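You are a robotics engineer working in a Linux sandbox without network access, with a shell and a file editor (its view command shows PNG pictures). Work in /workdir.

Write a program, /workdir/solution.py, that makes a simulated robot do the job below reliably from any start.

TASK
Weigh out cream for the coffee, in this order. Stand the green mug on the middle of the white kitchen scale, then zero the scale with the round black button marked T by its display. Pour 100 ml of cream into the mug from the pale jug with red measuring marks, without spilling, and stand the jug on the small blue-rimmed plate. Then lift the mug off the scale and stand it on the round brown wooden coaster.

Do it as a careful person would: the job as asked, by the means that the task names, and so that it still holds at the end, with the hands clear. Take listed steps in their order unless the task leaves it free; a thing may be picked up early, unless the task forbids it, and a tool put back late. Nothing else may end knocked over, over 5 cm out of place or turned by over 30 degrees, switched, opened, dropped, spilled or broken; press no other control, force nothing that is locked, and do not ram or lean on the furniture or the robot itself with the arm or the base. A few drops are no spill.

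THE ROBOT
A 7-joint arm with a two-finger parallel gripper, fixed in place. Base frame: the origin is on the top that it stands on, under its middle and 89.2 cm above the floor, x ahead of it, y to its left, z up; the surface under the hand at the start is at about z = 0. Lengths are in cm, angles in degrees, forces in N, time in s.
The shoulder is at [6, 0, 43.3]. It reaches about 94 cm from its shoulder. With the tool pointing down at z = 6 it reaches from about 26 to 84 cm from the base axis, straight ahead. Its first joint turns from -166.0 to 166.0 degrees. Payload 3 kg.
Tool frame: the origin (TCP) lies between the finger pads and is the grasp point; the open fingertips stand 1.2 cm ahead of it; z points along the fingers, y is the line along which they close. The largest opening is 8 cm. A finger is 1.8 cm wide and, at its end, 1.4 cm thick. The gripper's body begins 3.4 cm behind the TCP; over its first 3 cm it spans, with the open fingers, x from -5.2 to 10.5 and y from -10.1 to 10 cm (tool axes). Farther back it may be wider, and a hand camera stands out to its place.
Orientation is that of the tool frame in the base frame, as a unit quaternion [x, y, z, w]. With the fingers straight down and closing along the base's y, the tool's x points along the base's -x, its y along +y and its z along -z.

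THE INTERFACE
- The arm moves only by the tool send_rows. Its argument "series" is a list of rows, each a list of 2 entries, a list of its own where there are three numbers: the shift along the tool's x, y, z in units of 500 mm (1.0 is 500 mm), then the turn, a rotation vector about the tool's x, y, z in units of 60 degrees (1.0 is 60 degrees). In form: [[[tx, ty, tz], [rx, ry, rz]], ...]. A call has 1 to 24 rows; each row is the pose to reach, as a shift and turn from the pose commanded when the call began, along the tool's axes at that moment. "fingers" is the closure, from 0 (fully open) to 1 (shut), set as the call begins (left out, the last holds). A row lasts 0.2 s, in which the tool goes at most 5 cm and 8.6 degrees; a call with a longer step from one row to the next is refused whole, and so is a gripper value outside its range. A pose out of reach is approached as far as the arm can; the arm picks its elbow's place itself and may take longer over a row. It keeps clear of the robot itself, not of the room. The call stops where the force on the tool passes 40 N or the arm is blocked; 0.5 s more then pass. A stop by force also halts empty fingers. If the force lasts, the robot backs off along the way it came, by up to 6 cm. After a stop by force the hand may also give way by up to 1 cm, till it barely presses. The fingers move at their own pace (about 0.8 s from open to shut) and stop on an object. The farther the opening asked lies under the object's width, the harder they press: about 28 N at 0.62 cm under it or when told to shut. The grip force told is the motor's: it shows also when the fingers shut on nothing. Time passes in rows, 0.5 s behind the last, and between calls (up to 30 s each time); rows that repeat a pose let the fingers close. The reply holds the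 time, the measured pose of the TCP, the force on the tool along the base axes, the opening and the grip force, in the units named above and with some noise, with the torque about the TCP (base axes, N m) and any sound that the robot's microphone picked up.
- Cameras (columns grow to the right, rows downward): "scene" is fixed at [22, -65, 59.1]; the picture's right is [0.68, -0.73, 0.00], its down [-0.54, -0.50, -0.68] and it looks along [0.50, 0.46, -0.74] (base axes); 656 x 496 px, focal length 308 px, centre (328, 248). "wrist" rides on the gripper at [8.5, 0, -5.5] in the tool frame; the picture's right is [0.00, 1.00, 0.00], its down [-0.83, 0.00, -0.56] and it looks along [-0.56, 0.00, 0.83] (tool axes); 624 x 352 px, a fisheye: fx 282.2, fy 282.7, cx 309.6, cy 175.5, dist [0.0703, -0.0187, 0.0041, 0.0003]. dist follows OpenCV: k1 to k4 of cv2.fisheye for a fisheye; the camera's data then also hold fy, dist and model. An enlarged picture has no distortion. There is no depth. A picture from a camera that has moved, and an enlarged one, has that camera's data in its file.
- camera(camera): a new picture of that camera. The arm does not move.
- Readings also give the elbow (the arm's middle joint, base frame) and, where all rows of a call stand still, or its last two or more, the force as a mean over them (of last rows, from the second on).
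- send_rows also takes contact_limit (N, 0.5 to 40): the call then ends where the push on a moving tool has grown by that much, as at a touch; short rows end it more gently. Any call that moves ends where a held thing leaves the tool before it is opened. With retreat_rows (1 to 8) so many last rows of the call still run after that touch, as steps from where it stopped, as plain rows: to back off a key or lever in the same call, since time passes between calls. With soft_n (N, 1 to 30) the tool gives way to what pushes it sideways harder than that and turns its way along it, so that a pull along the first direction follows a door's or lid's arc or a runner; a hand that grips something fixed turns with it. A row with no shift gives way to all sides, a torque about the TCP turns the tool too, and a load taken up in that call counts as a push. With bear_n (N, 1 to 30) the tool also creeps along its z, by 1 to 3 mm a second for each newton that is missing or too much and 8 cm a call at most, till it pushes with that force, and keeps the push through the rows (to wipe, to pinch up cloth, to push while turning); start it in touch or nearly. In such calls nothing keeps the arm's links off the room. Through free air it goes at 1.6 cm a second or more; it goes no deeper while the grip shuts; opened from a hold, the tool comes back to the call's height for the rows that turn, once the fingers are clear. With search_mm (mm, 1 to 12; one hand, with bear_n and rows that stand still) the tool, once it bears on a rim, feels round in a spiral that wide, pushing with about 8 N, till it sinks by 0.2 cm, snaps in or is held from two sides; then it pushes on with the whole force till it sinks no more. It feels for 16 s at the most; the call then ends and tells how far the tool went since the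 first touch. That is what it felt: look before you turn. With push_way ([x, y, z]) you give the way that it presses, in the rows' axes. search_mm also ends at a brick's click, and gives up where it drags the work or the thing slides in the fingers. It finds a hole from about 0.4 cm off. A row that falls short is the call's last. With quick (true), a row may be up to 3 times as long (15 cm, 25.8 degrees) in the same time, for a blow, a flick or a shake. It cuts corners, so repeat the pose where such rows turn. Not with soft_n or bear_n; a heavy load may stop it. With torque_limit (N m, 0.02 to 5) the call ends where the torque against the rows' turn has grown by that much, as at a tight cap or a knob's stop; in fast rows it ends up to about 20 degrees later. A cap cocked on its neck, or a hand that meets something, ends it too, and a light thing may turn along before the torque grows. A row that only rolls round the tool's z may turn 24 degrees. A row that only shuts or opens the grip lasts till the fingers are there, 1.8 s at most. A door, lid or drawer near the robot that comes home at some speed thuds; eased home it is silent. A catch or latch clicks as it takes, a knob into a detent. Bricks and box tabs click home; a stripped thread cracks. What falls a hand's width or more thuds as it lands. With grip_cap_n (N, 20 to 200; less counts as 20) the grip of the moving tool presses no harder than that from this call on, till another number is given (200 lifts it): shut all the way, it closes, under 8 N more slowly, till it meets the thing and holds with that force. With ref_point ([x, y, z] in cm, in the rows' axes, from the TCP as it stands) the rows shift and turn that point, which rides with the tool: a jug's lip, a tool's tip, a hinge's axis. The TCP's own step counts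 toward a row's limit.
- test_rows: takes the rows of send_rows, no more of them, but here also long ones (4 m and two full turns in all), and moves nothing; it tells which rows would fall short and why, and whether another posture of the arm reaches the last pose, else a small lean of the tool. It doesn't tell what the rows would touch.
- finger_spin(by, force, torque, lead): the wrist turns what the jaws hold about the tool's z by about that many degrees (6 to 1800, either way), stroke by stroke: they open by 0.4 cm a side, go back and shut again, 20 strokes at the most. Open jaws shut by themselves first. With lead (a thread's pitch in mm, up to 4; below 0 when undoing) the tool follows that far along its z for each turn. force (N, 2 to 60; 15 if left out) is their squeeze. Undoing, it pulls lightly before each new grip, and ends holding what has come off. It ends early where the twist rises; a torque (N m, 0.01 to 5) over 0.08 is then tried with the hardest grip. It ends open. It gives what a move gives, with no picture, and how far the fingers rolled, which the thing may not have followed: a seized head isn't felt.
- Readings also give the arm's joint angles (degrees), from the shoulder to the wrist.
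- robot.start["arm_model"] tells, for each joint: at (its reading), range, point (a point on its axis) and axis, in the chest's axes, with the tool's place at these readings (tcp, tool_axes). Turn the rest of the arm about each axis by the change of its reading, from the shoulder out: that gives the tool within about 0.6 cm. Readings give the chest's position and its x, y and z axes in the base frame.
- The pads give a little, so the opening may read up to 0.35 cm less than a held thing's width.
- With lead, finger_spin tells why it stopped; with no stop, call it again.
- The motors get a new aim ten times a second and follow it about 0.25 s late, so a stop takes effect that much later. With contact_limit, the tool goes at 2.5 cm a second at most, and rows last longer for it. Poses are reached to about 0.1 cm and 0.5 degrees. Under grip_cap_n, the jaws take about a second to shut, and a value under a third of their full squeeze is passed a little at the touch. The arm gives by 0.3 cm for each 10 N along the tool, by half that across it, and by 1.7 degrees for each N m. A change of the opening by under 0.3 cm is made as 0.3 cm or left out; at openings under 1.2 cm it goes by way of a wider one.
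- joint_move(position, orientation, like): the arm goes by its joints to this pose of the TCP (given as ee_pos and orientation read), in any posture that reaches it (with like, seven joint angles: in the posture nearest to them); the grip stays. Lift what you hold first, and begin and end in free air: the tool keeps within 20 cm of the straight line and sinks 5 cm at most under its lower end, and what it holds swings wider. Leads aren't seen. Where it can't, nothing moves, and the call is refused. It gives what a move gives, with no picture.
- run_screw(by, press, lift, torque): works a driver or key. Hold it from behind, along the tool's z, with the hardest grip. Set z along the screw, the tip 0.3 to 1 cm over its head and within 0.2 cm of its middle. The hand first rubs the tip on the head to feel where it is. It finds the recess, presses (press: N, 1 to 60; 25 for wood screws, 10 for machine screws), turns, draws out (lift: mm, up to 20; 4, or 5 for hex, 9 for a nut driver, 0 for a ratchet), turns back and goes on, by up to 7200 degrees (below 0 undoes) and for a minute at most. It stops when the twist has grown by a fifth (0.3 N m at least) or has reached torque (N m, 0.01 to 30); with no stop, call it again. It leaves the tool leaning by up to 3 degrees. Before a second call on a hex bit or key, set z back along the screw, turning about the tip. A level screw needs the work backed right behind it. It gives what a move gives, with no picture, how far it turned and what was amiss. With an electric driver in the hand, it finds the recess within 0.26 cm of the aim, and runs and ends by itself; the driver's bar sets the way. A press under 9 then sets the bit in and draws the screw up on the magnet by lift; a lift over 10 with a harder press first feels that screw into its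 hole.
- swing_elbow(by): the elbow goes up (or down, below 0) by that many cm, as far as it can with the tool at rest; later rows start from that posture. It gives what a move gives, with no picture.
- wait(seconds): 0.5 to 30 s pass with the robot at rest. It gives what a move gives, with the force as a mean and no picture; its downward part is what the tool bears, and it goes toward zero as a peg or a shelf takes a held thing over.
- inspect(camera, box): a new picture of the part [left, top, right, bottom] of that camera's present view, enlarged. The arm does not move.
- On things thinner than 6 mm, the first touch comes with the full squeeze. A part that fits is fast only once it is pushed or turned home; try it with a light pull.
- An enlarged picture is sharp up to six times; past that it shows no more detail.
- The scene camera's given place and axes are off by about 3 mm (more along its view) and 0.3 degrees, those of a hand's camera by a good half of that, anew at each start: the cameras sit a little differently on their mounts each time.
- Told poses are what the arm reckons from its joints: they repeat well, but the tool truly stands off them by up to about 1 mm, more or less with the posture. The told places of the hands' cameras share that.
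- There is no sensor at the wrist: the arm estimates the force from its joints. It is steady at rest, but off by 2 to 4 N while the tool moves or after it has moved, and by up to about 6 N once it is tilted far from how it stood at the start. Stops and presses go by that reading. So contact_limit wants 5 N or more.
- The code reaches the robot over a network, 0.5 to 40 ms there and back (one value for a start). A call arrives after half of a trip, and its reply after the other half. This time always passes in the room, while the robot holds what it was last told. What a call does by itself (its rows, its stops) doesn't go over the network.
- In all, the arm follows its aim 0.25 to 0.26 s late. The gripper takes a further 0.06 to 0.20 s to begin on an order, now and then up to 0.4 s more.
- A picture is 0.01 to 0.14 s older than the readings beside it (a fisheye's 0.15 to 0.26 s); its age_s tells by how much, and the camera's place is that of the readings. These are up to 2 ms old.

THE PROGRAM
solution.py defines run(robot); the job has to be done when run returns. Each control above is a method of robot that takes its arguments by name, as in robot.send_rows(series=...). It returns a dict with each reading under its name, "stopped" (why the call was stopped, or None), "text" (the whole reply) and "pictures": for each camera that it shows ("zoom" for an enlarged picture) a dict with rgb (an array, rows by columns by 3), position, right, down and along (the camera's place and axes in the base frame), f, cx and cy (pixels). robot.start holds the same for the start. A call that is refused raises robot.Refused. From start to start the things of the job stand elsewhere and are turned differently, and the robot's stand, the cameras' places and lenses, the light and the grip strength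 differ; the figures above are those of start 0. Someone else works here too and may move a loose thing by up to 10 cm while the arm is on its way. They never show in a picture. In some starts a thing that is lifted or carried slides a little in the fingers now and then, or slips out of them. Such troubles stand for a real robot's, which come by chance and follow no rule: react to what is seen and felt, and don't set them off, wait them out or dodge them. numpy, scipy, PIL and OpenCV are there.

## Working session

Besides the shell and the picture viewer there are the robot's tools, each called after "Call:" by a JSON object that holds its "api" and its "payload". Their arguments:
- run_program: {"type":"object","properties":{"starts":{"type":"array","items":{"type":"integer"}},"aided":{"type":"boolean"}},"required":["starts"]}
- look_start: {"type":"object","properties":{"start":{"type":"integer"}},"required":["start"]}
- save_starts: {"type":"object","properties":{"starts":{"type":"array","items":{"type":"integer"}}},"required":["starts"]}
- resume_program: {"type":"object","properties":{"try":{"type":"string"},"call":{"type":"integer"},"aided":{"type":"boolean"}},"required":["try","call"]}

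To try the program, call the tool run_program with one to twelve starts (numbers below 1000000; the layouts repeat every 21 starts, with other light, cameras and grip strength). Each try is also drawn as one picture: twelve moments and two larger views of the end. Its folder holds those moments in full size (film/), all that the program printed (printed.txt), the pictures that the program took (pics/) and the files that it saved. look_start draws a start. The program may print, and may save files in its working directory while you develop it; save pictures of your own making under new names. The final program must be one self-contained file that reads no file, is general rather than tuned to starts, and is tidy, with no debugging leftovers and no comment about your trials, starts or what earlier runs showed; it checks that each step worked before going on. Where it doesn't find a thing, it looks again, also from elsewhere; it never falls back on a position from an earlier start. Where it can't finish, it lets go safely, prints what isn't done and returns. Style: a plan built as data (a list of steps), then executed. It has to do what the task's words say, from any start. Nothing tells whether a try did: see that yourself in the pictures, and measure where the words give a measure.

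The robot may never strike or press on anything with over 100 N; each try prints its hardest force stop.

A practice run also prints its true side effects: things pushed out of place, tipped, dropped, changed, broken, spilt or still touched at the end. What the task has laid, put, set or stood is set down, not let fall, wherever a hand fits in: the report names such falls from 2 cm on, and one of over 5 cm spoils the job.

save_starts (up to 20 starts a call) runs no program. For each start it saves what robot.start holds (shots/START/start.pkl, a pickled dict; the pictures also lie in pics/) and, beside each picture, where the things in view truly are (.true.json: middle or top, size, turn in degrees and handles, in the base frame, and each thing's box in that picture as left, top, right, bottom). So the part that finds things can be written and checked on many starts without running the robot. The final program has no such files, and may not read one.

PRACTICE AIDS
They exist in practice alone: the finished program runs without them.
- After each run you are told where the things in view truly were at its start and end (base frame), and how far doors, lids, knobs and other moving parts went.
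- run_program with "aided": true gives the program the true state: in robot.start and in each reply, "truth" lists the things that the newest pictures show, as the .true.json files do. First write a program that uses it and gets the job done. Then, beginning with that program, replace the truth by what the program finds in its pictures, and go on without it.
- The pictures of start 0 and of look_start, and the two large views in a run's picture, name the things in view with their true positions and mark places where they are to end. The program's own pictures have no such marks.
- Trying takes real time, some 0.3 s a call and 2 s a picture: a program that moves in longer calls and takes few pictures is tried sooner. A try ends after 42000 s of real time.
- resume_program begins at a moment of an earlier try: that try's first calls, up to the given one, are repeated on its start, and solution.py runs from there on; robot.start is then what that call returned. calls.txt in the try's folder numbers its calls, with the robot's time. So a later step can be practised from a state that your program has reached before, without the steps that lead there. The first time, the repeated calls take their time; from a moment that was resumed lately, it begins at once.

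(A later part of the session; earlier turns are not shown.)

```bash
cd /workdir; cat src/b_sight.py
```

```text
# ---------------------------------------------------------------------------------------------
# Seeing: outlines of the known shapes are laid over the pictures and moved until they fit
# ---------------------------------------------------------------------------------------------

# Colours are (log brightness, warmth, greenness): the ranges in which each thing's colour lies
# once the camera's cast is taken out, and how the thing differs from what is round it.
SCALE_COLOUR = np.array([5.3, 0.0, 0.02])
WHITE, WHITE_IN_ANY_LIGHT = ((4.8, -0.3, -0.08), (5.9, 0.25, 0.14)), ((4.7, -0.5, -0.15), (5.9, 0.42, 0.2))
CREAM, SHADED_CREAM = ((4.4, -0.25, -0.05), (5.9, 0.32, 0.17)), ((3.9, -0.15, 0.03), (5.0, 0.35, 0.2))
GREEN, BLACK = ((2.0, -0.5, 0.17), (5.4, 0.8, 1.5)), ((2.0, -0.5, -0.1), (3.9, 0.5, 1.5))
YELLOW = ((4.4, 0.15, 0.07), (5.6, 0.8, 0.33))
COLOURS = {"scale": [WHITE_IN_ANY_LIGHT], "plate": [WHITE], "jug": [CREAM],
           "mug": [GREEN, BLACK, SHADED_CREAM], "coaster": [YELLOW]}
CONTRAST = {"scale": (0, -8, 0), "plate": (0, -8, 0), "jug": (0, -9, 0),
            "mug": (-1.5, 0, 6.0), "coaster": (-2.0, 2.0, 8.0)}
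BALL = 1.08 * unit(np.array([p for p in np.ndindex(3, 3, 3) if p != (1, 1, 1)]) - 1.0)


def ring(radius, height, half=(0.0, 0.0)):
    """A level circle, or a rectangle with corners rounded by radius."""
    round_ = heading((np.arange(48) + 0.5) * np.pi / 24)
    return radius * round_ + np.sign(round_) * [*half, 0] + height * UP


def body_pieces(name):
    """Point clouds whose convex hulls make up a thing, less its handle."""
    if name == "scale":
        rings = [ring(SCALE_CORNER, z, np.subtract(SCALE_HALF, SCALE_CORNER)) for z in (0.4, SCALE_TOP)]
    else:
        rings = [ring(r, z) for r, z in (VESSELS[name].profile if name in VESSELS else DISCS[name])]
    return [np.vstack(pair) for pair in zip(rings, rings[1:])]


def handle_pieces(name):
    balls = [np.array([r, 0, z]) + HANDLE_RADIUS * BALL for r, z in VESSELS[name].handle] if name in VESSELS else []
    return [np.vstack(pair) for pair in zip(balls, balls[1:])]


def placed_pieces(name, at, axes):
    return [at + piece @ axes.T for piece in body_pieces(name) + handle_pieces(name)]


def fill_hull(canvas, pixels, value):
    hull = cv2.convexHull(np.round(8 * pixels).astype(np.int32))
    cv2.fillConvexPoly(canvas, hull, value, shift=3)


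def outline(pieces, eye, count):
    """Points on the outline of the pieces as seen from eye, and the outward normals there."""
    cloud = np.vstack(pieces)
    along = unit(cloud.mean(0) - eye)
    right = unit(np.cross(along, [0.02, 0.03, 1]))
    axes = np.stack([right, np.cross(along, right), along], 1)

    def flat(points):
        local = (points - eye) @ axes
        return local[:, :2] / np.maximum(local[:, 2:], 0.5)

    zoom = 190 / np.abs(flat(cloud)).max()
    mask = np.zeros((401, 401), np.uint8)
    for piece in pieces:
        fill_hull(mask, 200 + zoom * flat(piece), 1)
    edge = max(cv2.findContours(mask, cv2.RETR_EXTERNAL, cv2.CHAIN_APPROX_NONE)[0], key=len)[:, 0] - 200.0
    pick = np.linspace(0, len(edge), count, endpoint=False).astype(int)
    tangent = unit(np.roll(edge, -7, 0) - np.roll(edge, 7, 0))[pick]
    rays = unit(np.column_stack([edge[pick] / zoom, np.ones(count)]) @ axes.T)
    normals = unit(np.cross(rays, tangent @ axes[:, :2].T))
    # Each point gets the depth of the corner that lies nearest to its ray.
    depths = rays @ (cloud - eye).T
    nearest = np.argmax(depths / np.linalg.norm(cloud - eye, axis=1), 1)
    return eye + rays * depths[np.arange(count), nearest, None], normals


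class Picture:
    def __init__(self, data):
        self.rgb = data["rgb"]
        self.eye = np.array(data["position"], float)
        self.axes = np.array([data["right"], data["down"], data["along"]], float).T
        self.focal = np.array([data["f"], data.get("fy", data["f"])])
        self.centre = np.array([data["cx"], data["cy"]]) - 0.5
        self.fisheye = data["dist"] if data.get("model") == "fisheye" else None
        self.size = np.array(self.rgb.shape[1::-1])
        self.cover = np.full(self.rgb.shape[:2], -1, np.float32)     # height of what is in the way
        self.cast = np.zeros(3, np.float32)
        self.blurred = {}
        if self.fisheye is not None:
            rows, columns = np.indices(self.cover.shape)
            self.cover[np.hypot(columns - self.centre[0], rows - self.centre[1]) > 1.12 * self.focal[0]] = 1e3

    def pixels(self, points):
        local = (points - self.eye) @ self.axes
        if self.fisheye is None:
            return self.centre + self.focal * local[..., :2] / np.maximum(local[..., 2:], 0.1)
        aside = np.maximum(np.hypot(local[..., :1], local[..., 1:2]), 1e-9)
        angle = np.arctan2(aside, local[..., 2:])
        bent = angle * np.polyval([*self.fisheye[::-1], 1], angle * angle)
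        return self.centre + self.focal * local[..., :2] * (bent / aside)

    def behind(self, pieces, in_front=False):
        """The same picture, with the parts that these pieces hide marked."""
        other = copy.copy(self)
        other.cover = self.cover.copy()
        for piece in pieces:
            ahead = piece[unit(piece - self.eye) @ self.axes[:, 2] > 0.15]
            if len(ahead) > 2:
                layer = np.full_like(other.cover, -1)
                fill_hull(layer, self.pixels(ahead), 1e3 if in_front else float(piece[:, 2].max()))
                np.maximum(other.cover, layer, out=other.cover)
        return other

    def colours(self, blur):
        """Log brightness, warmth and greenness, blurred by about so many pixels."""
        level = int(np.round(2 * np.log2(np.clip(blur, 0.5, 12))))
        if level not in self.blurred:
            red, green, blue = cv2.split(np.log(self.rgb.astype(np.float32) + 12))
            maps = cv2.merge([(red + green + blue) / 3, red - blue, 2 * green - red - blue])
            self.blurred[level] = cv2.GaussianBlur(maps, (0, 0), 2 ** (level / 2))
        return self.blurred[level]

    def sample(self, image, points):
        """The image's values at a table of points, and which of the points are in view."""
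        pixels = self.pixels(points).astype(np.float32)
        cover = cv2.remap(self.cover, pixels, None, cv2.INTER_NEAREST, borderValue=1e3)
        return cv2.remap(image, pixels, None, cv2.INTER_LINEAR), cover < points[..., 2] + 0.5

    def contrast(self, points, normals, reach, weights, palette=()):
        """Per row of edge points: the contrast across the edge, and how many of the points show.

        A point counts up to 1, less 1 if the colour just inside the edge is not in the palette.
        """
        pixels_per_cm = self.focal[0] / np.linalg.norm(points[0].mean(0) - self.eye)
        reach = max(reach, 0.9 / pixels_per_cm)
        colours = self.colours(0.5 * reach * pixels_per_cm)
        inner, inner_seen = self.sample(colours, points - reach * normals)
        outer, outer_seen = self.sample(colours, points + reach * normals)
        scores, seen = np.tanh((inner - outer) @ np.float32(weights)), inner_seen & outer_seen
        if palette:
            inside, foreign = self.sample(self.colours(1.5), points - max(reach, 1.0) * normals)
            for low, high in palette:
                foreign &= cv2.inRange(inside - self.cast, low, high) == 0
            scores = scores - foreign
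        return (seen * scores).sum(1), seen.sum(1)


def lip(name, eye, count, span):
    """The inner edge of a vessel's rim, where the shaded inside begins, to either side of the eye."""
    vessel = VESSELS[name]
    round_ = heading(bearing(eye) + np.linspace(-span, span, count))
    points = (vessel.rim - vessel.wall) * round_ + vessel.height * UP
    return points, unit(np.cross(points - eye, np.cross(UP, round_)))


def outer_edges(name, eye, count):
    edges = [(*outline(body_pieces(name), eye, count), CONTRAST[name], COLOURS[name])]
    return edges + ([(*lip(name, eye, count // 4, 1.2), (-6, 0, 0), ())] if name in VESSELS else [])


def rim_edges(name, eye, count):
    return [(*lip(name, eye, count, np.pi), (-10, 0, 0), COLOURS[name])]


def held_edges(name, eye, count):
    return [(*outline(body_pieces(name), eye, count), CONTRAST[name], ()), (*lip(name, eye, count // 2, np.pi), (-8, 0, 0), ())]


def match(pictures, name, at, axes, reach, count, edges):
    """How well these edges of a thing fit the pictures (up to about 1) in each of several poses near each other."""
    total = seen = 0
    middle = len(at) // 2
    for picture in pictures:
        for points, normals, weights, palette in edges(name, (picture.eye - at[middle]) @ axes[middle], count):
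            contrast, shown = picture.contrast(at[:, None] + points @ inverse(axes), normals @ inverse(axes),
                                               reach, weights, palette)
            total, seen = total + contrast, seen + shown
    return total / (seen + 0.12 * count)


def match_standing(pictures, name, at, yaw, reach, count):
    """The pale jug's rim is the surer mark once the jug is roughly placed, and the only one on white things."""
    fit = functools.partial(match, pictures, name, at, turn_z(yaw), reach, count)
    if name == "jug" and at[0, 2] > 1:
        return fit(rim_edges)
    if name == "jug" and reach < 1:
        return np.maximum(fit(outer_edges), 0.85 * fit(rim_edges))
    return fit(outer_edges)


def best_near(pictures, name, centre, taken, half=12.0):
    """The best place for a thing in the square round centre, clear of the prisms that are taken."""
    x, y = combinations(*[np.arange(-half, half + 0.1, 1.0)] * 2)
    at = centre + np.stack([x, y, 0 * x], 1)
    crowded = prism_distance(at + 0.3 * UP, taken) < FOOTPRINT[name] - 1
    best = Thing(name, centre, score=-1.0)
    for yaw in rad(np.arange(0, 180, 10) if name == "scale" else [0]):
        scores = match_standing(pictures, name, at, yaw + 0 * x, 1.0, 32) - 2 * crowded
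        if scores.max() > best.score:
            best = Thing(name, at[scores.argmax()], yaw, scores.max())
    return best


def refine(pictures, thing, tether=0.0):
    """Home in on the best fit by ever finer steps; each cm from the start costs tether."""
    x, y, turn = combinations(*[np.arange(-2, 3)] * 2, np.arange(-2, 3) if thing.name == "scale" else [0])
    fit = thing
    for step in (0.5, 0.25, 0.12, 0.06, 0.03):
        at, yaw = fit.at + step * np.stack([x, y, 0 * x], 1), fit.yaw + turn * step / 12
        scores = match_standing(pictures, thing.name, at, yaw, max(1.2 * step, 0.2), 160)
        best = np.argmax(scores - tether * (apart(at, thing.at) + 8 * np.abs(yaw - thing.yaw)))
        fit = Thing(thing.name, at[best], yaw[best], scores[best])
    return fit


def sag(picture, name, at, axes, pinch):
    """How much lower a vessel hangs than at the pose (at, axes) in which it was pinched."""
    steps = np.stack(combinations(*[np.arange(-1, 2)] * 4), 1) * [0.4, rad(4), rad(4), rad(5)]
    fits = []
    for slide in (0.0, 0.9, 1.8, 2.7):
        best = np.array([slide, rad(2), 0, 0])      # slide down the wall; pitch, roll and yaw about the pinch
        for size in (1.0, 0.6, 0.5, 0.3, 0.25):
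            poses = best + size * steps
            turn = turn_z(poses[:, 3]) @ turn_y(poses[:, 1]) @ turn_about(0, poses[:, 2])
            feet = pinch - apply(turn, pinch + poses[:, :1] * UP)
            scores = match([picture], name, at + feet @ axes.T, axes @ turn, max(0.4 * size, 0.15), 96, held_edges)
            scores = scores - np.abs(poses) @ [0.025, 0.36, 0.36, 0.24] - (poses[:, 0] < -0.3)
            i = scores.argmax()
            best = poses[i]
        fits.append((scores[i], VESSELS[name].profile[0][0] * np.hypot(*turn[i, 2, :2]) - feet[i, 2]))
    return max(fits)[1]


def colour_cast(pictures, scale):
    """How far the colours of these pictures are off, going by the white scale; none if it is hidden."""
    points = scale.point(ring(1.0, SCALE_TOP, (5.0, 4.0)) + PAN * [1, 1, 0])[None]
    samples = [picture.sample(picture.colours(1.5), points) for picture in pictures]
    colours = np.vstack([colours[seen] for colours, seen in samples])
    return np.median(colours, axis=0) - SCALE_COLOUR if len(colours) > 12 else np.zeros(3)


def facing(picture, thing):
    """The thing with its true yaw, which the outline of its body leaves open."""
    if thing.name == "scale":
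        marks = np.array([BUTTON + [0.5, 0, 0], BUTTON - [0.5, 0, 0], DISPLAY + [2.6, 0, 0], DISPLAY - [2.6, 0, 0]])
        yaws = thing.yaw + np.array([0, np.pi])
        colours, seen = picture.sample(picture.colours(1), thing.at + marks @ inverse(turn_z(yaws)))
        return replace(thing, yaw=wrap(yaws[np.argmin(np.where(seen, colours[..., 0], 5.2).sum(1))]))
    if thing.name in DISCS:
        return thing
    past_body = picture.behind([thing.at + piece for piece in body_pieces(thing.name)], in_front=True)
    yaws, scores = rad(np.arange(-180, 180, 4)), []
    for yaw in yaws:
        points, normals = outline([thing.at + piece @ turn_z(yaw).T for piece in handle_pieces(thing.name)], picture.eye, 60)
        contrast, seen = past_body.contrast(points[None], normals[None], 0.4, CONTRAST[thing.name])
        scores.append(contrast[0] - 0.2 * seen[0])
    return replace(thing, yaw=yaws[np.argmax(scores)])


# The display's signs 0 to 9, g and minus, side by side; a character is 0.12 cm.
FONT = """
...++++.......+++......++++......++++........+++...++++++++....++++....++++++++...+++++......++++....................
..######....+####....+######+..+######+.....+###+..#######+...######+.+########+.+######+..+######...................
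.+##++##+..######....###++###.+###++###.....####+..###+......+##++###..+++++###..###++###..###++##+..................
+##+..+##..+++###....##+..+##..++...+##....+####+..##+.......##+...+........##+.+##+..+##.+##+..+##...+###++#+.......
+##+..+##+....###.........+##.......###...+#####+..##++++...+##+...........+##...##+..+##.+##...+##+.+########.......
+##+..+##+....##+........+##+.....+###+...##.+##+..#######+.+######+......+##+...+##+###+.+##+..+##+.###..+###.......
+##+..+##+....###.......+###.....+###+...+#+.+##+..###+####.+#######+.....###.....######...###++###+.###...###.......
+##+..+##+....##+......+###.......+###+.+##..+##+..++...+##++##+..+##+...+##+....###++###..+#######+.##+...###..++++.
+##+..+##+....###.....+##+..........+##+###++####+.......##++##+..+##+...+##....+##+..+##+..+++++##+.##+...###..####.
+##+..+##.....###....+##+......++...+##+##########.+....+##++##+..+##+...##+....+##....##+......+##..###...###..++++.
.###.+##+.....###....###+.....+##+..+##+.+++++##+.+##+..###..###..+##...+##+....+##+..+##+.##+.+##+..###+.+###.......
..######...########++########+.#######+......+##+..#######+..+######+...+##+.....#######+..+######...+########.......
..+###+....+#######++########...+####+........++....+####+....++###+....+##.......+####+....+###+......++++###.......
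...........................................................................................................###.......
.....................................................................................................+##+++##+.......
......................................................................................................######+........
.......................................................................................................++++..........
"""
FONT_STEP, TEXT_WIDTH = 0.12, 5.13         # longer texts are shrunk to this width


@functools.cache
def display_texts():
    """Every reading from -999 to 999 g, and how the display would look for it, sharp and blurred."""
    sheet = np.array([[".+#".index(c) / 2 for c in row] for row in FONT.split()], np.float32)
    signs = dict(zip("0123456789g-", np.split(sheet, [*range(10, 101, 10), 111], 1)))
    signs[" "] = np.zeros((len(sheet), 5), np.float32)
    values, looks = np.arange(-999, 1000), []
    for value in values:
        text = np.hstack([signs[c] for c in f"{value} g"])
        size = min(1, TEXT_WIDTH / FONT_STEP / text.shape[1])
        warp = np.array([[size, 0, 23 - size * (text.shape[1] - 1) / 2], [0, size, 9 - size * 8]])
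        look = cv2.warpAffine(text, warp, (47, 19))
        looks.append([cv2.GaussianBlur(look, (0, 0), blur).ravel() for blur in (0.7, 1.4)])
    looks = np.array(looks)
    return values, unit(looks - looks.mean(2, keepdims=True))


def read_display(picture, scale):
    """The grams that the display shows, or None unless the reading is beyond doubt."""
    step = FONT_STEP / 3
    y, x = np.mgrid[2.8:-2.801:-step, -4.6:4.601:step]
    green, seen = picture.sample(picture.rgb[..., 1].astype(np.float32), scale.point(DISPLAY + np.dstack([x, y, 0 * x])))
    green = cv2.GaussianBlur(green, (0, 0), 1.2) + 1
    ground = cv2.morphologyEx(green, cv2.MORPH_CLOSE, np.ones((19, 19), np.uint8))
    panel = np.pad(np.zeros((61, 151), np.float32), 10, constant_values=1)
    top, left = np.add(cv2.minMaxLoc(cv2.matchTemplate(ground, panel, cv2.TM_CCOEFF_NORMED))[3][::-1], [13, 16])
    ink = 1 - green / ground
    crops = np.array([ink[top + dy:top + dy + 57:3, left + dx:left + dx + 141:3].ravel()
                      for dy in range(-5, 6) for dx in range(-5, 6)])
    values, looks = display_texts()
    likeness = (looks.reshape(-1, crops.shape[1]) @ unit(crops - crops.mean(1, keepdims=True)).T)
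    misfit = 1 - likeness.reshape(len(values), -1).max(1)
    best, second = np.argsort(misfit)[:2]
    sure = seen[top:top + 52, left:left + 141].all() and misfit[best] < min(0.12, 0.85 * misfit[second])
    return int(values[best]) if sure else None
```

```bash
cd /workdir; cat src/c_plan.py
```

```text
# ---------------------------------------------------------------------------------------------
# The arm's model: kinematics and clearance, for many postures at once
# ---------------------------------------------------------------------------------------------

SHOULDER = np.array([6.0, 0.0, 43.3])
CAMERA_IN_TOOL = np.array([8.5, 0.0, -5.5])
CAMERA_AXES = np.array([[0, 1, 0], [-0.82605, 0, -0.5636], [-0.5636, 0, 0.82605]]).T
FINGERTIP = 1.2

# Obstacles are upright prisms: x, y, yaw, half length, half width, rounding, bottom, top.
STAND_PLATE = (-2.5, 4.0, 0, 17.5, 17.0, 0, 7.0, 10.0)
STAND = [STAND_PLATE, (0, 0, 0, 0, 0, 10.0, 0, 7.0), (6, 0, 0, 0, 0, 7.2, 10.0, 37.0),
         (-2, 0, 0, 4.5, 5.5, 3.0, 10.0, 22.0), (-17, 17, 0, 0, 0, 4.0, 10.0, 150.0)]

# Balls that fill the hand (tool frame: x, y, z, radius): fingers, body, camera, wrist.
HAND_BALLS = np.array(
    [(0, s * 2.0, 0.3, 1.0) for s in (-1, 1)] + [(0, s * 2.9, -2.0, 1.2) for s in (-1, 1)]
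    + [(0, y, -5.2, 2.3) for y in np.linspace(-8.4, 8.4, 7)]
    + [(0, y, -8.8, 2.9) for y in np.linspace(-7.8, 7.8, 5)]
    + [(-4.0, 0, -6.3, 2.6), (9.2, 0, -6.6, 2.1), (5.6, 0, -8.5, 1.5)]
    + [(0, -6.0, -13.0, 3.8), (0, 0, -14.0, 5.0), (0, 0, -19.0, 5.0), (0, 0, -23.0, 5.2)])
# Balls on the links: joint whose point they start from, (joint, cm along its axis) twice, radius.
FOREARM_BALLS = [(4, (4, 0), (5, 0), 5.6), (4, (4, 0), (5, 8), 4.8), (4, (4, -9), (5, 7.5), 4.0),
                 (4, (4, -18), (5, 4), 5.0), (4, (4, -27), (5, 0), 6.0)]
ELBOW_BALLS = [(3, (3, 4.5), (3, 0), 6.5), (3, (3, -4.5), (3, 0), 6.5)]
UPPER_ARM_BALLS = [(1, (1, 6.3), (2, 0), 6.5), (1, (1, -6.3), (2, 0), 6.5),
                   (1, (2, 11), (2, 0), 6.3), (1, (2, 21), (2, 0), 6.0), (1, (1, -3), (0, -8), 6.8)]


def prisms(thing):
    """The obstacles that a thing makes; for a vessel the handle comes last."""
    x, y, z = thing.at
    if thing.name == "scale":
        return [(x, y, thing.yaw, *SCALE_HALF, 0, 0, SCALE_TOP + 0.2)]
    if thing.name in DISCS:
        radius, height = DISCS[thing.name][-1]
        return [(x, y, 0, 0, 0, radius, 0, height)]
    v = VESSELS[thing.name]
    hx, hy, _ = thing.point([6.2, 0, 0])
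    return [(x, y, 0, 0, 0, v.girth, z, z + 0.6 * v.height), (x, y, 0, 0, 0, v.rim, z, z + v.height),
            (hx, hy, thing.yaw, 1.8, 0, HANDLE_RADIUS, z + 2.5, z + v.handle[0][1] + HANDLE_RADIUS)]


def prism_distance(points, obstacles, flat=0.0):
    """From each point (widened to a level disc of radius flat) to the nearest obstacle."""
    x, y, z = (points[..., i].astype(np.float32) for i in range(3))
    nearest = np.full(x.shape, 1e3, np.float32)
    flat = np.asarray(flat, np.float32)
    for ox, oy, yaw, length, width, rounding, bottom, top in np.asarray(obstacles, np.float32):
        dx, dy = x - ox, y - oy
        if length or width:
            c, s = np.cos(yaw), np.sin(yaw)
            dx, dy = (np.maximum(np.abs(c * dx + s * dy) - length, 0),
                      np.maximum(np.abs(c * dy - s * dx) - width, 0))
        side = np.maximum(np.sqrt(dx * dx + dy * dy) - rounding - flat, 0)
        height = np.maximum(np.maximum(bottom - z, z - top), 0)
        np.minimum(nearest, side * side + height * height, out=nearest)
    return np.sqrt(nearest)


def shortage(margin, least, ample):
    """The cost of a margin: nothing where it is ample, infinite where it is under the least."""
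    lack = ramp(margin, ample, least)
    return np.where(margin < least, np.inf, lack ** 2 + 2 * lack ** 8)


class ArmModel:
    def __init__(self, start):
        model, chest = start["arm_model"], np.array(start["chest axes"]).T
        origin = np.array(start["chest position"])
        self.rest = rad(model["at"])
        self.low, self.high = rad(model["range"]).T
        self.points = np.array(model["point"]) @ chest.T + origin
        self.axes = unit(np.array(model["axis"]) @ chest.T)
        self.tcp = chest @ model["tcp"] + origin
        self.tool = Rotation.from_matrix(chest @ np.array(model["tool_axes"]).T).as_matrix()
        self.cross = np.array([np.cross(np.eye(3), a) for a in self.axes])

    def forward(self, q):
        """Tool position and axes, and each joint's point and axis."""
        n = len(q)
        turn, shift = np.tile(np.eye(3), (n, 1, 1)), np.zeros((n, 3))
        points, axes = np.empty((n, 7, 3)), np.empty((n, 7, 3))
        sine, versine = np.sin(q - self.rest), 1 - np.cos(q - self.rest)
        for i, k in enumerate(self.cross):
            flat = turn.reshape(-1, 3)
            points[:, i] = (flat @ self.points[i]).reshape(n, 3) + shift
            axes[:, i] = (flat @ self.axes[i]).reshape(n, 3)
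            turn = (turn + sine[:, i, None, None] * (flat @ k).reshape(n, 3, 3)
                    + versine[:, i, None, None] * (flat @ k @ k).reshape(n, 3, 3))
            shift = points[:, i] - turn @ self.points[i]
        return turn @ self.tcp + shift, turn @ self.tool, points, axes

    def reach(self, q, p, axes, rounds):
        """Move the joints as little as possible to the pose, as the arm itself does in rows."""
        for round_ in range(rounds + 1):
            state = now, now_axes, points, joint_axes = self.forward(q)
            twist = 0.5 * np.cross(now_axes, axes, axis=-2).sum(-1)
            error = np.concatenate([(p - now) / 30, twist], 1)
            if round_ == rounds:
                aligned = (now_axes * axes).sum((1, 2)) > 2
                return q, np.where(aligned, 30 * np.linalg.norm(error, axis=1), np.inf), state
            jacobian = np.concatenate([np.cross(joint_axes, now[:, None] - points) / 30, joint_axes], 2)
            gram = inverse(jacobian) @ jacobian + 1e-4 * np.eye(6)
            step = (jacobian @ np.linalg.solve(gram, error[..., None]))[..., 0]
            step *= np.minimum(1, 0.4 / np.maximum(np.abs(step).max(1, keepdims=True), 1e-9))
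            q = np.clip(q + step, self.low, self.high)

    def solve(self, p, axes, swivel):
        """Elbow-up postures for the poses, with the elbow swung aside by about swivel."""
        azimuth = bearing(p - 15 * axes[..., 2] - SHOULDER)
        roll = wrap(azimuth - bearing(axes[..., 1]) + np.pi / 2 + rad(45)) - rad(45)
        q = np.tile(rad([0.0, 25, 0, 120, 0, 50, 0]), (len(p), 1))
        q[:, 0], q[:, 2], q[:, 6] = azimuth - 0.8 * swivel, swivel, roll
        return self.reach(np.clip(q, self.low, self.high), p, axes, 25)

    @staticmethod
    def link_balls(state, table):
        _, _, points, axes = state
        centres = [points[:, j] + s * axes[:, a] + t * axes[:, b] for j, (a, s), (b, t), _ in table]
        return np.stack(centres, 1), np.array([row[-1] for row in table])

    def outer_balls(self, state):
        """Hand and forearm."""
        hand = state[0][:, None] + HAND_BALLS[:, :3] @ inverse(state[1])
        forearm, radii = self.link_balls(state, FOREARM_BALLS)
        return np.concatenate([hand, forearm], 1), np.concatenate([HAND_BALLS[:, 3], radii])

    def all_balls(self, state):
        parts = [self.outer_balls(state), self.link_balls(state, ELBOW_BALLS + UPPER_ARM_BALLS)]
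        return np.concatenate([c for c, _ in parts], 1), np.concatenate([r for _, r in parts])

    def cost(self, q, state, obstacles, least=0.6, ample=3.0):
        """How near each posture comes to the joints' ends, to the robot itself and to things."""
        ends = np.minimum(q - self.low, self.high - q)
        cost = shortage(ends, rad(2), rad(14)).sum(1) + shortage(q[:, 3], rad(31), rad(50))
        cost += ramp(q[:, 5], rad(18), rad(0))          # with the wrist stretched out its two rolls run wild
        centres, radii = self.outer_balls(state)
        inner, inner_radii = self.link_balls(state, UPPER_ARM_BALLS)
        square = ((centres ** 2).sum(2)[:, :, None] + (inner ** 2).sum(2)[:, None]
                  - 2 * centres @ inverse(inner))
        own = (np.sqrt(square[:, :-1]) - radii[:-1, None] - inner_radii).min((1, 2))
        own = np.minimum(own, (prism_distance(centres, STAND) - radii).min(1))
        elbow, elbow_radii = self.link_balls(state, ELBOW_BALLS)
        own = np.minimum(own, (prism_distance(elbow, STAND) - elbow_radii).min(1))
        things = np.minimum(prism_distance(centres, obstacles), centres[..., 2]) - radii
        return cost + shortage(own, 1.5, 5.0) + shortage(things.min(1), least, ample)

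    def transit(self, start, goal, obstacles):
        """Postures through which the joints can go from start to goal in free air, or None."""
        middle = (start + goal) / 2
        raised = middle - rad([0, 25, 0, 10, 0, 0, 0])
        spread = np.random.default_rng(0).normal(size=(150, 7)) * rad([15, 15, 15, 15, 20, 20, 5])
        vias = np.clip(np.vstack([middle, raised, raised + spread]), self.low + 0.1, self.high - 0.1)
        t = np.linspace(0, 1, 13)[1:, None, None]
        q = np.concatenate([start + t * (vias - start), vias + t[:-1] * (goal - vias)]).reshape(-1, 7)
        cost = self.cost(q, self.forward(q), obstacles, 1.5, 7.0).reshape(-1, len(vias))
        cost = cost.mean(0) + 0.4 * np.linalg.norm(vias - middle, axis=1)
        best = np.argmin(cost)
        if not np.isfinite(cost[best]):
            return None
        corners = [start, goal] if best == 0 else [start, vias[best], goal]
        return [q for a, b in zip(corners, corners[1:]) for q in self.hops(a, b)]

    def hops(self, a, b):
        """Cut a joint move into pieces in which the tool neither bulges nor sags much."""
        t = np.linspace(0, 1, 9)[:, None]
        p = self.forward(a + t * (b - a))[0]
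        bulge = np.linalg.norm(p - (p[0] + t * (p[-1] - p[0])), axis=1).max()
        if bulge < 12 and p[:, 2].min() > min(p[0, 2], p[-1, 2]) - 2.5:
            return [b]
        return self.hops(a, (a + b) / 2) + self.hops((a + b) / 2, b)


# ---------------------------------------------------------------------------------------------
# Planning
#
# A path is a list of keys (x, y, z, yaw, tilt) for a frame that rides with the tool. For a held
# vessel that frame stands in the middle of its foot, with x pointing away from the fingers.
# ---------------------------------------------------------------------------------------------

APPROACH = 9.0              # the fingers come down on a wall from this far above
DOWN = np.diag([-1.0, 1.0, -1.0])
CARRY_LOW, CARRY_HIGH = 4.6, 15.0
TILT_WATCH = rad(30)        # from this tilt of the jug on, the display is watched


def key(at, yaw, tilt=0.0):
    at, yaw, tilt = np.asarray(at, float), np.asarray(yaw, float), np.asarray(tilt, float)
    shape = np.broadcast_shapes(at.shape[:-1], yaw.shape, tilt.shape)
    return np.concatenate([np.broadcast_to(at, shape + (3,)), np.broadcast_to(yaw, shape)[..., None],
                           np.broadcast_to(tilt, shape)[..., None]], -1)


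def raised(keys, height):
    return keys + np.multiply.outer(height, [0, 0, 1, 0, 0])


def key_axes(keys):
    return turn_z(keys[..., 3]) @ turn_y(keys[..., 4])


def tool_pose(keys, offset, grip):
    axes = key_axes(keys)
    return keys[..., :3] + apply(axes, offset), axes @ grip


def wall_grip(vessel, lean, side):
    """The tool's place and axes in the vessel's frame: pads on the wall, leaning along it."""
    upright = turn_z(side * np.pi / 2) @ DOWN
    grip = turn_y(-vessel.flare) @ upright @ turn_y(lean)
    room = 3.4 * np.cos(lean) - 1.9 * np.abs(np.sin(lean)) - 0.4        # under the hand's body
    depth = np.minimum(vessel.pinch_depth, room)
    return np.stack([np.full_like(lean, -vessel.pinch_radius), 0 * lean, vessel.height - depth], -1), grip


def pour_key(mouth, yaw, tilt):
    """The jug's key at this tilt: its lip over the mug's mouth, its wall just clear of the rim."""
    mug, jug = VESSELS["mug"], VESSELS["jug"]
    short = np.interp(tilt, rad([0, 15, 30, 42]), [6.6, 3.8, 1.2, 0.2])
    above = (0.9 + (mug.rim - short) * np.cos(tilt)) / np.sin(np.maximum(tilt, TILT_WATCH))
    above = np.where(tilt < TILT_WATCH, np.interp(tilt, rad([0, 30]), [5.0, 6.56]), np.maximum(above, 2.9))
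    lip = mouth - short[..., None] * heading(yaw) + above[..., None] * UP
    return key(lip - apply(turn_z(yaw) @ turn_y(tilt), np.array([jug.rim, 0, jug.height])), yaw, tilt)


def way_out(at, vessel):
    """The level shift that lets a vessel rise past the edge of the robot's stand."""
    x, y, _, length, width = STAND_PLATE[:5]
    away = at[:2] - np.clip(at[:2], [x - length, y - width], [x + length, y + width])
    return np.append(unit(away) * max(0.0, vessel.girth + 1.5 - np.linalg.norm(away)), 0)


def load_discs(vessel):
    """Level discs (x, y, z, disc radius, thickness) that fill a vessel; its handle along x."""
    radii, heights = np.array(vessel.profile).T
    body = [(0, 0, z, np.interp(z, heights, radii), 0) for z in np.linspace(0, vessel.height, 9)]
    return np.array(body + [(r, 0, z, 0, HANDLE_RADIUS + 0.2) for r, z in vessel.handle[1:5]])


@dataclass
class Options:
    """Many candidate ways at once, each simulated up to the same stage."""
    q: np.ndarray           # the posture reached
    cost: np.ndarray
    offset: np.ndarray      # the tool's place in the riding frame
    grip: np.ndarray        # the tool's axes in the riding frame
    handle: np.ndarray      # the handle's bearing in the riding frame
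    family: np.ndarray      # options with the same grasp share this number
    first_q: np.ndarray     # the posture in which the first path begins
    paths: list             # per stage, the keys of every option

    def __len__(self):
        return len(self.cost)

    def __getitem__(self, index):
        fields = {name: value[index] for name, value in vars(self).items() if name != "paths"}
        return Options(paths=[path[index] for path in self.paths], **fields)

    @property
    def end(self):
        return self.paths[-1][:, -1]

    def times(self, *choices):
        """Every option with every combination of the choices."""
        index, *values = combinations(np.arange(len(self)), *choices)
        return (self[index], *values)

    def best(self, count, per_family=None):
        order = np.argsort(self.cost)
        if per_family:
            rank = np.zeros(len(self), int)
            for family in np.unique(self.family):
                members = order[self.family[order] == family]
                rank[members] = np.arange(len(members))
            order = order[rank[order] < per_family]
        return self[order[:count]]


class Planner:
    def __init__(self, model, things):
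        self.model, self.things = model, things
        self.blind_spots = []       # places of the wrist camera from which the display could not be read
        self.random = np.random.default_rng(0)

    def obstacles(self, *without):
        return [p for name, thing in self.things.items() if name not in without for p in prisms(thing)]

    def begin(self, keys, offset, grip, handle, cost):
        """Options for all postures that reach these keys."""
        n = len(keys)
        offset, grip, handle = np.broadcast_to(offset, (n, 3)), np.broadcast_to(grip, (n, 3, 3)), handle + np.zeros(n)
        index, swivel = combinations(np.arange(len(keys)), rad([0, -45, 45]))
        q, miss, _ = self.model.solve(*tool_pose(keys[index], offset[index], grip[index]), swivel)
        cost = cost[index] + 0.15 * q[:, 2] ** 2 + 0.1 * q[:, 4] ** 2
        options = Options(q, cost, offset[index], grip[index], handle[index], index, q, [keys[index, None]])
        return options[miss < 0.05]

    def follow(self, options, keys, obstacles, load=None, load_obstacles=(), least=0.6):
        """Simulate the rows along the keys; keep the options that get through."""
        keys = np.stack([options.end] + list(keys), 1)
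        options = replace(options, paths=options.paths + [keys])
        worst = np.zeros(len(options))
        for leg in range(keys.shape[1] - 1):
            if not len(options):
                break
            span = options.paths[-1][:, leg + 1] - options.paths[-1][:, leg]
            steps = np.ceil(np.maximum(np.linalg.norm(span[:, :3], axis=1) / 3.5,
                                       np.abs(span[:, 3:]).max(1) / rad(11)) + 1e-6)
            q = options.q.copy()
            for step in range(1, int(steps.max()) + 1):
                live = np.flatnonzero((steps >= step) & np.isfinite(worst))
                if not len(live):
                    break
                now = options.paths[-1][live, leg] + span[live] * (step / steps[live, None])
                pose = tool_pose(now, options.offset[live], options.grip[live])
                reached, miss, state = self.model.reach(q[live], *pose, 3)
                cost = self.model.cost(reached, state, obstacles, least)
                cost += shortage(rad(35) - np.abs(reached - q[live]).max(1), 0, rad(15))
                if load is not None:
                    cost += self.load_cost(now, options.handle[live], load, load_obstacles)
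                worst[live] = np.maximum(worst[live], np.where(miss < 0.1, cost, np.inf))
                q[live] = reached
            alive = np.isfinite(worst)
            options, worst = replace(options, q=q)[alive], worst[alive]
        return replace(options, cost=options.cost + worst)

    @staticmethod
    def load_cost(keys, handle, discs, obstacles):
        axes = key_axes(keys) @ turn_z(handle)
        centres = keys[:, None, :3] + discs[:, :3] @ inverse(axes)
        stand = (prism_distance(centres, STAND, discs[:, 3]) - discs[:, 4]).min(1)
        things = (prism_distance(centres, obstacles, discs[:, 3]) - discs[:, 4]).min(1)
        return shortage(stand, 0.1, 2.0) + shortage(things, 0.4, 2.0)

    def views(self, points, distances, q):
        """Postures near q from which the wrist camera looks steeply down on the points."""
        yaw, tilt, distance = combinations(rad(np.arange(0, 360, 30)), rad([-12, 0, 10, 20]), distances)
        gaze = np.array([np.sin(rad(26)), 0, -np.cos(rad(26))])
        keys, offset = key(points.mean(0), yaw, tilt), -distance[:, None] * gaze - DOWN @ CAMERA_IN_TOOL
        p, axes = tool_pose(keys, offset, DOWN)
        sight = points[:, None] + np.geomspace(0.03, 0.9, 14)[:, None] * ((p + axes @ CAMERA_IN_TOOL)[:, None] - points)[:, :, None]
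        blocked = (prism_distance(sight, STAND + self.obstacles()).min(2) < 0.05).mean(1)
        cost = 3.5 * np.abs(tilt - rad(10)) + 6 * blocked + 0.03 * (distance - distances[0])
        options = self.begin(keys, offset, DOWN, 0.0, cost)
        cost = self.model.cost(options.q, self.model.forward(options.q), self.obstacles(), 4.0, 9.0)
        options = replace(options, cost=options.cost + cost + 0.25 * np.linalg.norm(options.q - q, axis=1))
        return options[np.isfinite(cost)]

    def presses(self, point, q):
        """Ways to bring the shut fingertips down on a point."""
        yaw, tilt = combinations(rad(np.arange(0, 360, 15)), rad([0, 7, -7]))
        options = self.begin(key(point + 17 * UP, yaw, tilt), FINGERTIP * UP, DOWN, 0.0, 8 * np.abs(tilt))
        options = replace(options, cost=options.cost + 0.15 * np.linalg.norm(options.q - q, axis=1))
        return self.follow(options, [raised(options.end, -17)], self.obstacles("scale"))

    def grasps(self, name):
        """Ways to come down on the wall of a standing vessel."""
        thing, vessel = self.things[name], VESSELS[name]
        # The fingers keep off the handle, and so does the jug's lip, which lies opposite them.
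        handles = np.arange(45, 136 if name == "jug" else 181, 15)
        handles = rad(np.concatenate([handles, -handles]) + 180.0)
        leans = rad([0, 12, -12, 24, -24, 33, -33] + ([42, -42] if name == "mug" else []))
        handle, lean, side = combinations(wrap(handles), leans, [-1, 1])
        offset, grip = wall_grip(vessel, lean, side)
        keys = key(thing.at, thing.yaw - handle)
        cost = ((2.5 if name == "jug" else 1.2) * (lean / rad(33)) ** 2 + 0.3 * ramp(np.abs(handle), rad(115), rad(135))
                + (0.3 * ramp(np.abs(handle), rad(65), rad(45)) if name == "jug" else 0))
        options = self.begin(raised(keys, APPROACH), offset, grip, handle, cost)
        return self.follow(options, [raised(options.end, -APPROACH)],
                           self.obstacles(name) + prisms(thing)[-1:], least=0.2)

    def picks(self, name, onward, whim):
        """Ways to pick a vessel up and do what is to come; harder grips count only where they might pay.

        Each grip gets a random cost of up to whim, so that a later attempt can differ from the first.
        """
        grasps, found = self.grasps(name), []
        grasps = replace(grasps, cost=grasps.cost + whim * self.random.random(len(grasps))).best(len(grasps), 2)
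        for first in range(0, len(grasps), 250):
            tier = grasps[first:first + 250]
            if any(plans.cost.min() < tier.cost[0] + 2.0 for plans in found):
                break
            found += filter(len, [onward(self.lift(tier, name))])
        if not found:
            raise NoWay(f"no grip on the {name} lets the arm do the rest")
        return joined(found)

    def lift(self, options, name):
        at, start = self.things[name].at, options.end
        out = np.append(way_out(at, VESSELS[name]), [0, 0])
        keys = [raised(start, 1.0), raised(start, 1.0) + out] if out.any() else []
        return self.follow(options, keys + [raised(start + out, max(CARRY_LOW - at[2], 2.0))], self.obstacles(name))

    def carry(self, options, name, goal, yaw):
        """Routes to a point in the air: low and straight if possible, else round or over things."""
        index, height, aside = combinations(np.arange(len(options)), [CARRY_LOW, CARRY_HIGH], [0, -9, 9, -18, 18])
        detour = 1.5 * (height > CARRY_LOW) + 0.035 * np.abs(aside)
        goal = np.broadcast_to(goal, (len(options), 3))
        done, found = np.zeros(len(options), bool), []
        for price in np.unique(detour):
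            pick = (detour == price) & ~done[index]
            if not pick.any():
                continue
            rows, batch = index[pick], options[index[pick]]
            a, b = batch.end, key(goal[rows], yaw[rows])
            level = np.maximum(height[pick], np.minimum(a[:, 2], b[:, 2]))
            a_up, b_up = (raised(k, np.maximum(level - k[:, 2], 0)) for k in (a, b))
            middle = (a_up + b_up) / 2
            middle[:, :3] += aside[pick, None] * heading(bearing(b - a) + np.pi / 2)
            batch = replace(batch, cost=batch.cost + price + 0.12 * np.abs(b - a)[:, 3], family=rows)
            batch = self.follow(batch, [a_up, middle, b_up, b], self.obstacles(name),
                                load_discs(VESSELS[name]), self.obstacles(name))
            done[batch.family[batch.cost < options.cost[batch.family] + price + 1.2]] = True
            found.append(replace(batch, family=options.family[batch.family]))
        return joined(found) if found else options

    def turned(self, options, at_end):
        """The options with each yaw that leaves the wrist within its range and within reach."""
        options, turn = options.times(rad(np.arange(-300, 301, 15)))
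        yaw = options.end[:, 3] + turn
        p, axes = tool_pose(at_end(yaw), options.offset, options.grip)
        swing = wrap(bearing(p - SHOULDER) - bearing(options.end[:, :3] - SHOULDER))
        roll = options.q[:, 6] + swing - turn
        flange = p - 20.7 * axes[..., 2] - SHOULDER
        stretch = np.hypot((flange * axes[..., 2]).sum(1), np.linalg.norm(np.cross(flange, axes[..., 2]), axis=1) - 8.8)
        keep = (roll > self.model.low[6] - 0.3) & (roll < self.model.high[6] + 0.3) & (stretch < 72)
        return options[keep], yaw[keep]

    def set_downs(self, options, name, spot, yaw_cost=None):
        """Ways to carry the vessel over the spot, stand it there and draw the fingers out."""
        out = way_out(spot, VESSELS[name])
        hover = spot + out + max(CARRY_LOW - spot[2], 2.5) * UP
        options, yaw = self.turned(options, lambda yaw: key(spot, yaw))
        if yaw_cost is not None:
            options = replace(options, cost=options.cost + yaw_cost(yaw + options.handle))
        # Carrying is dear to simulate, so weed out the end poses that no posture suits first.
        q, miss, state = self.model.solve(*tool_pose(key(spot, yaw), options.offset, options.grip), 0.0)
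        rough = np.minimum(self.model.cost(q, state, self.obstacles(name)), 4) + 4 * (miss > 0.05)
        order = np.argsort(options.cost + rough + 0.12 * np.abs(yaw - options.end[:, 3]))[:1500]
        options = self.carry(options[order], name, hover, yaw[order])
        down = key(spot, options.end[:, 3])
        keys = [raised(down, 1.0) + np.append(out, [0, 0]), raised(down, 1.0)] if out.any() else []
        options = self.follow(options, keys + [down], self.obstacles(name),
                              load_discs(VESSELS[name])[-4:], [p for p in self.obstacles(name) if p[7] > 3] + STAND)
        return self.follow(options, [raised(options.end, APPROACH)], self.obstacles(name))

    def pours(self, options):
        """Ways to bring the jug beside the mug and tip it, with the display in view."""
        mug = self.things["mug"]
        mouth = mug.at + VESSELS["mug"].height * UP
        options, yaw = self.turned(options, lambda yaw: pour_key(mouth, yaw, 0 * yaw + rad(30)))
        hidden = sum(weight * ~self.wrist_sees_display(pour_key(mouth, yaw, 0 * yaw + rad(tilt)), options)
                     for tilt, weight in ((32, 1.5), (44, 2.5), (54, 3.0), (64, 3.0), (74, 1.0)))
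        over_handle = ramp(np.abs(wrap(yaw + np.pi - mug.yaw)), rad(60), rad(35))
        options = replace(options, cost=options.cost + hidden + 6 * over_handle)
        order = np.argsort(options.cost + 0.12 * np.abs(yaw - options.end[:, 3]))[:1500]
        options, yaw = options[order], yaw[order]
        options = self.carry(options, "jug", pour_key(mouth, yaw, 0 * yaw)[:, :3], yaw)
        yaw = options.end[:, 3]
        tilts = rad([15, 30, 42, 54, 65, 76, 65, 54, 42, 30, 15, 0])
        return self.follow(options, [pour_key(mouth, yaw, 0 * yaw + tilt) for tilt in tilts], self.obstacles("jug"),
                           load_discs(VESSELS["jug"])[-4:], self.obstacles("jug"), least=0.0)

    def wrist_sees_display(self, keys, options):
        """Whether the whole display shows past the mug and the held jug."""
        p, axes = tool_pose(keys, options.offset, options.grip)
        eye = p + axes @ CAMERA_IN_TOOL
        marks = np.array([(x, y, 0) for x in (-3.2, 0, 3.2) for y in (-1.4, 1.4)])
        rays = self.things["scale"].point(DISPLAY + marks) - eye[:, None]
        local = rays @ (axes @ CAMERA_AXES)
        off_axis = np.arctan2(np.linalg.norm(local[..., :2], axis=2), local[..., 2])
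        seen = (np.abs(unit(local[..., :2])) * off_axis[..., None] < rad([56, 32])).all((1, 2))
        for spot in self.blind_spots:
            seen &= np.linalg.norm(eye - spot, axis=1) > 6
        rows = np.flatnonzero(seen)
        along = np.concatenate([eye[rows, None] + t * rays[rows] for t in np.linspace(0.06, 0.95, 30)], 1)
        in_jug = (along - keys[rows, None, :3]) @ (key_axes(keys[rows]) @ turn_z(options.handle[rows]))
        seen[rows] = ((prism_distance(in_jug, prisms(Thing("jug", np.zeros(3)))[1:]).min(1) > 0.7)
                      & (prism_distance(along, prisms(self.things["mug"])).min(1) > 0.4))
        return seen


def joined(parts):
    fields = {name: np.concatenate([vars(part)[name] for part in parts]) for name in vars(parts[0]) if name != "paths"}
    return Options(paths=[np.concatenate(stage) for stage in zip(*(part.paths for part in parts))], **fields)
```

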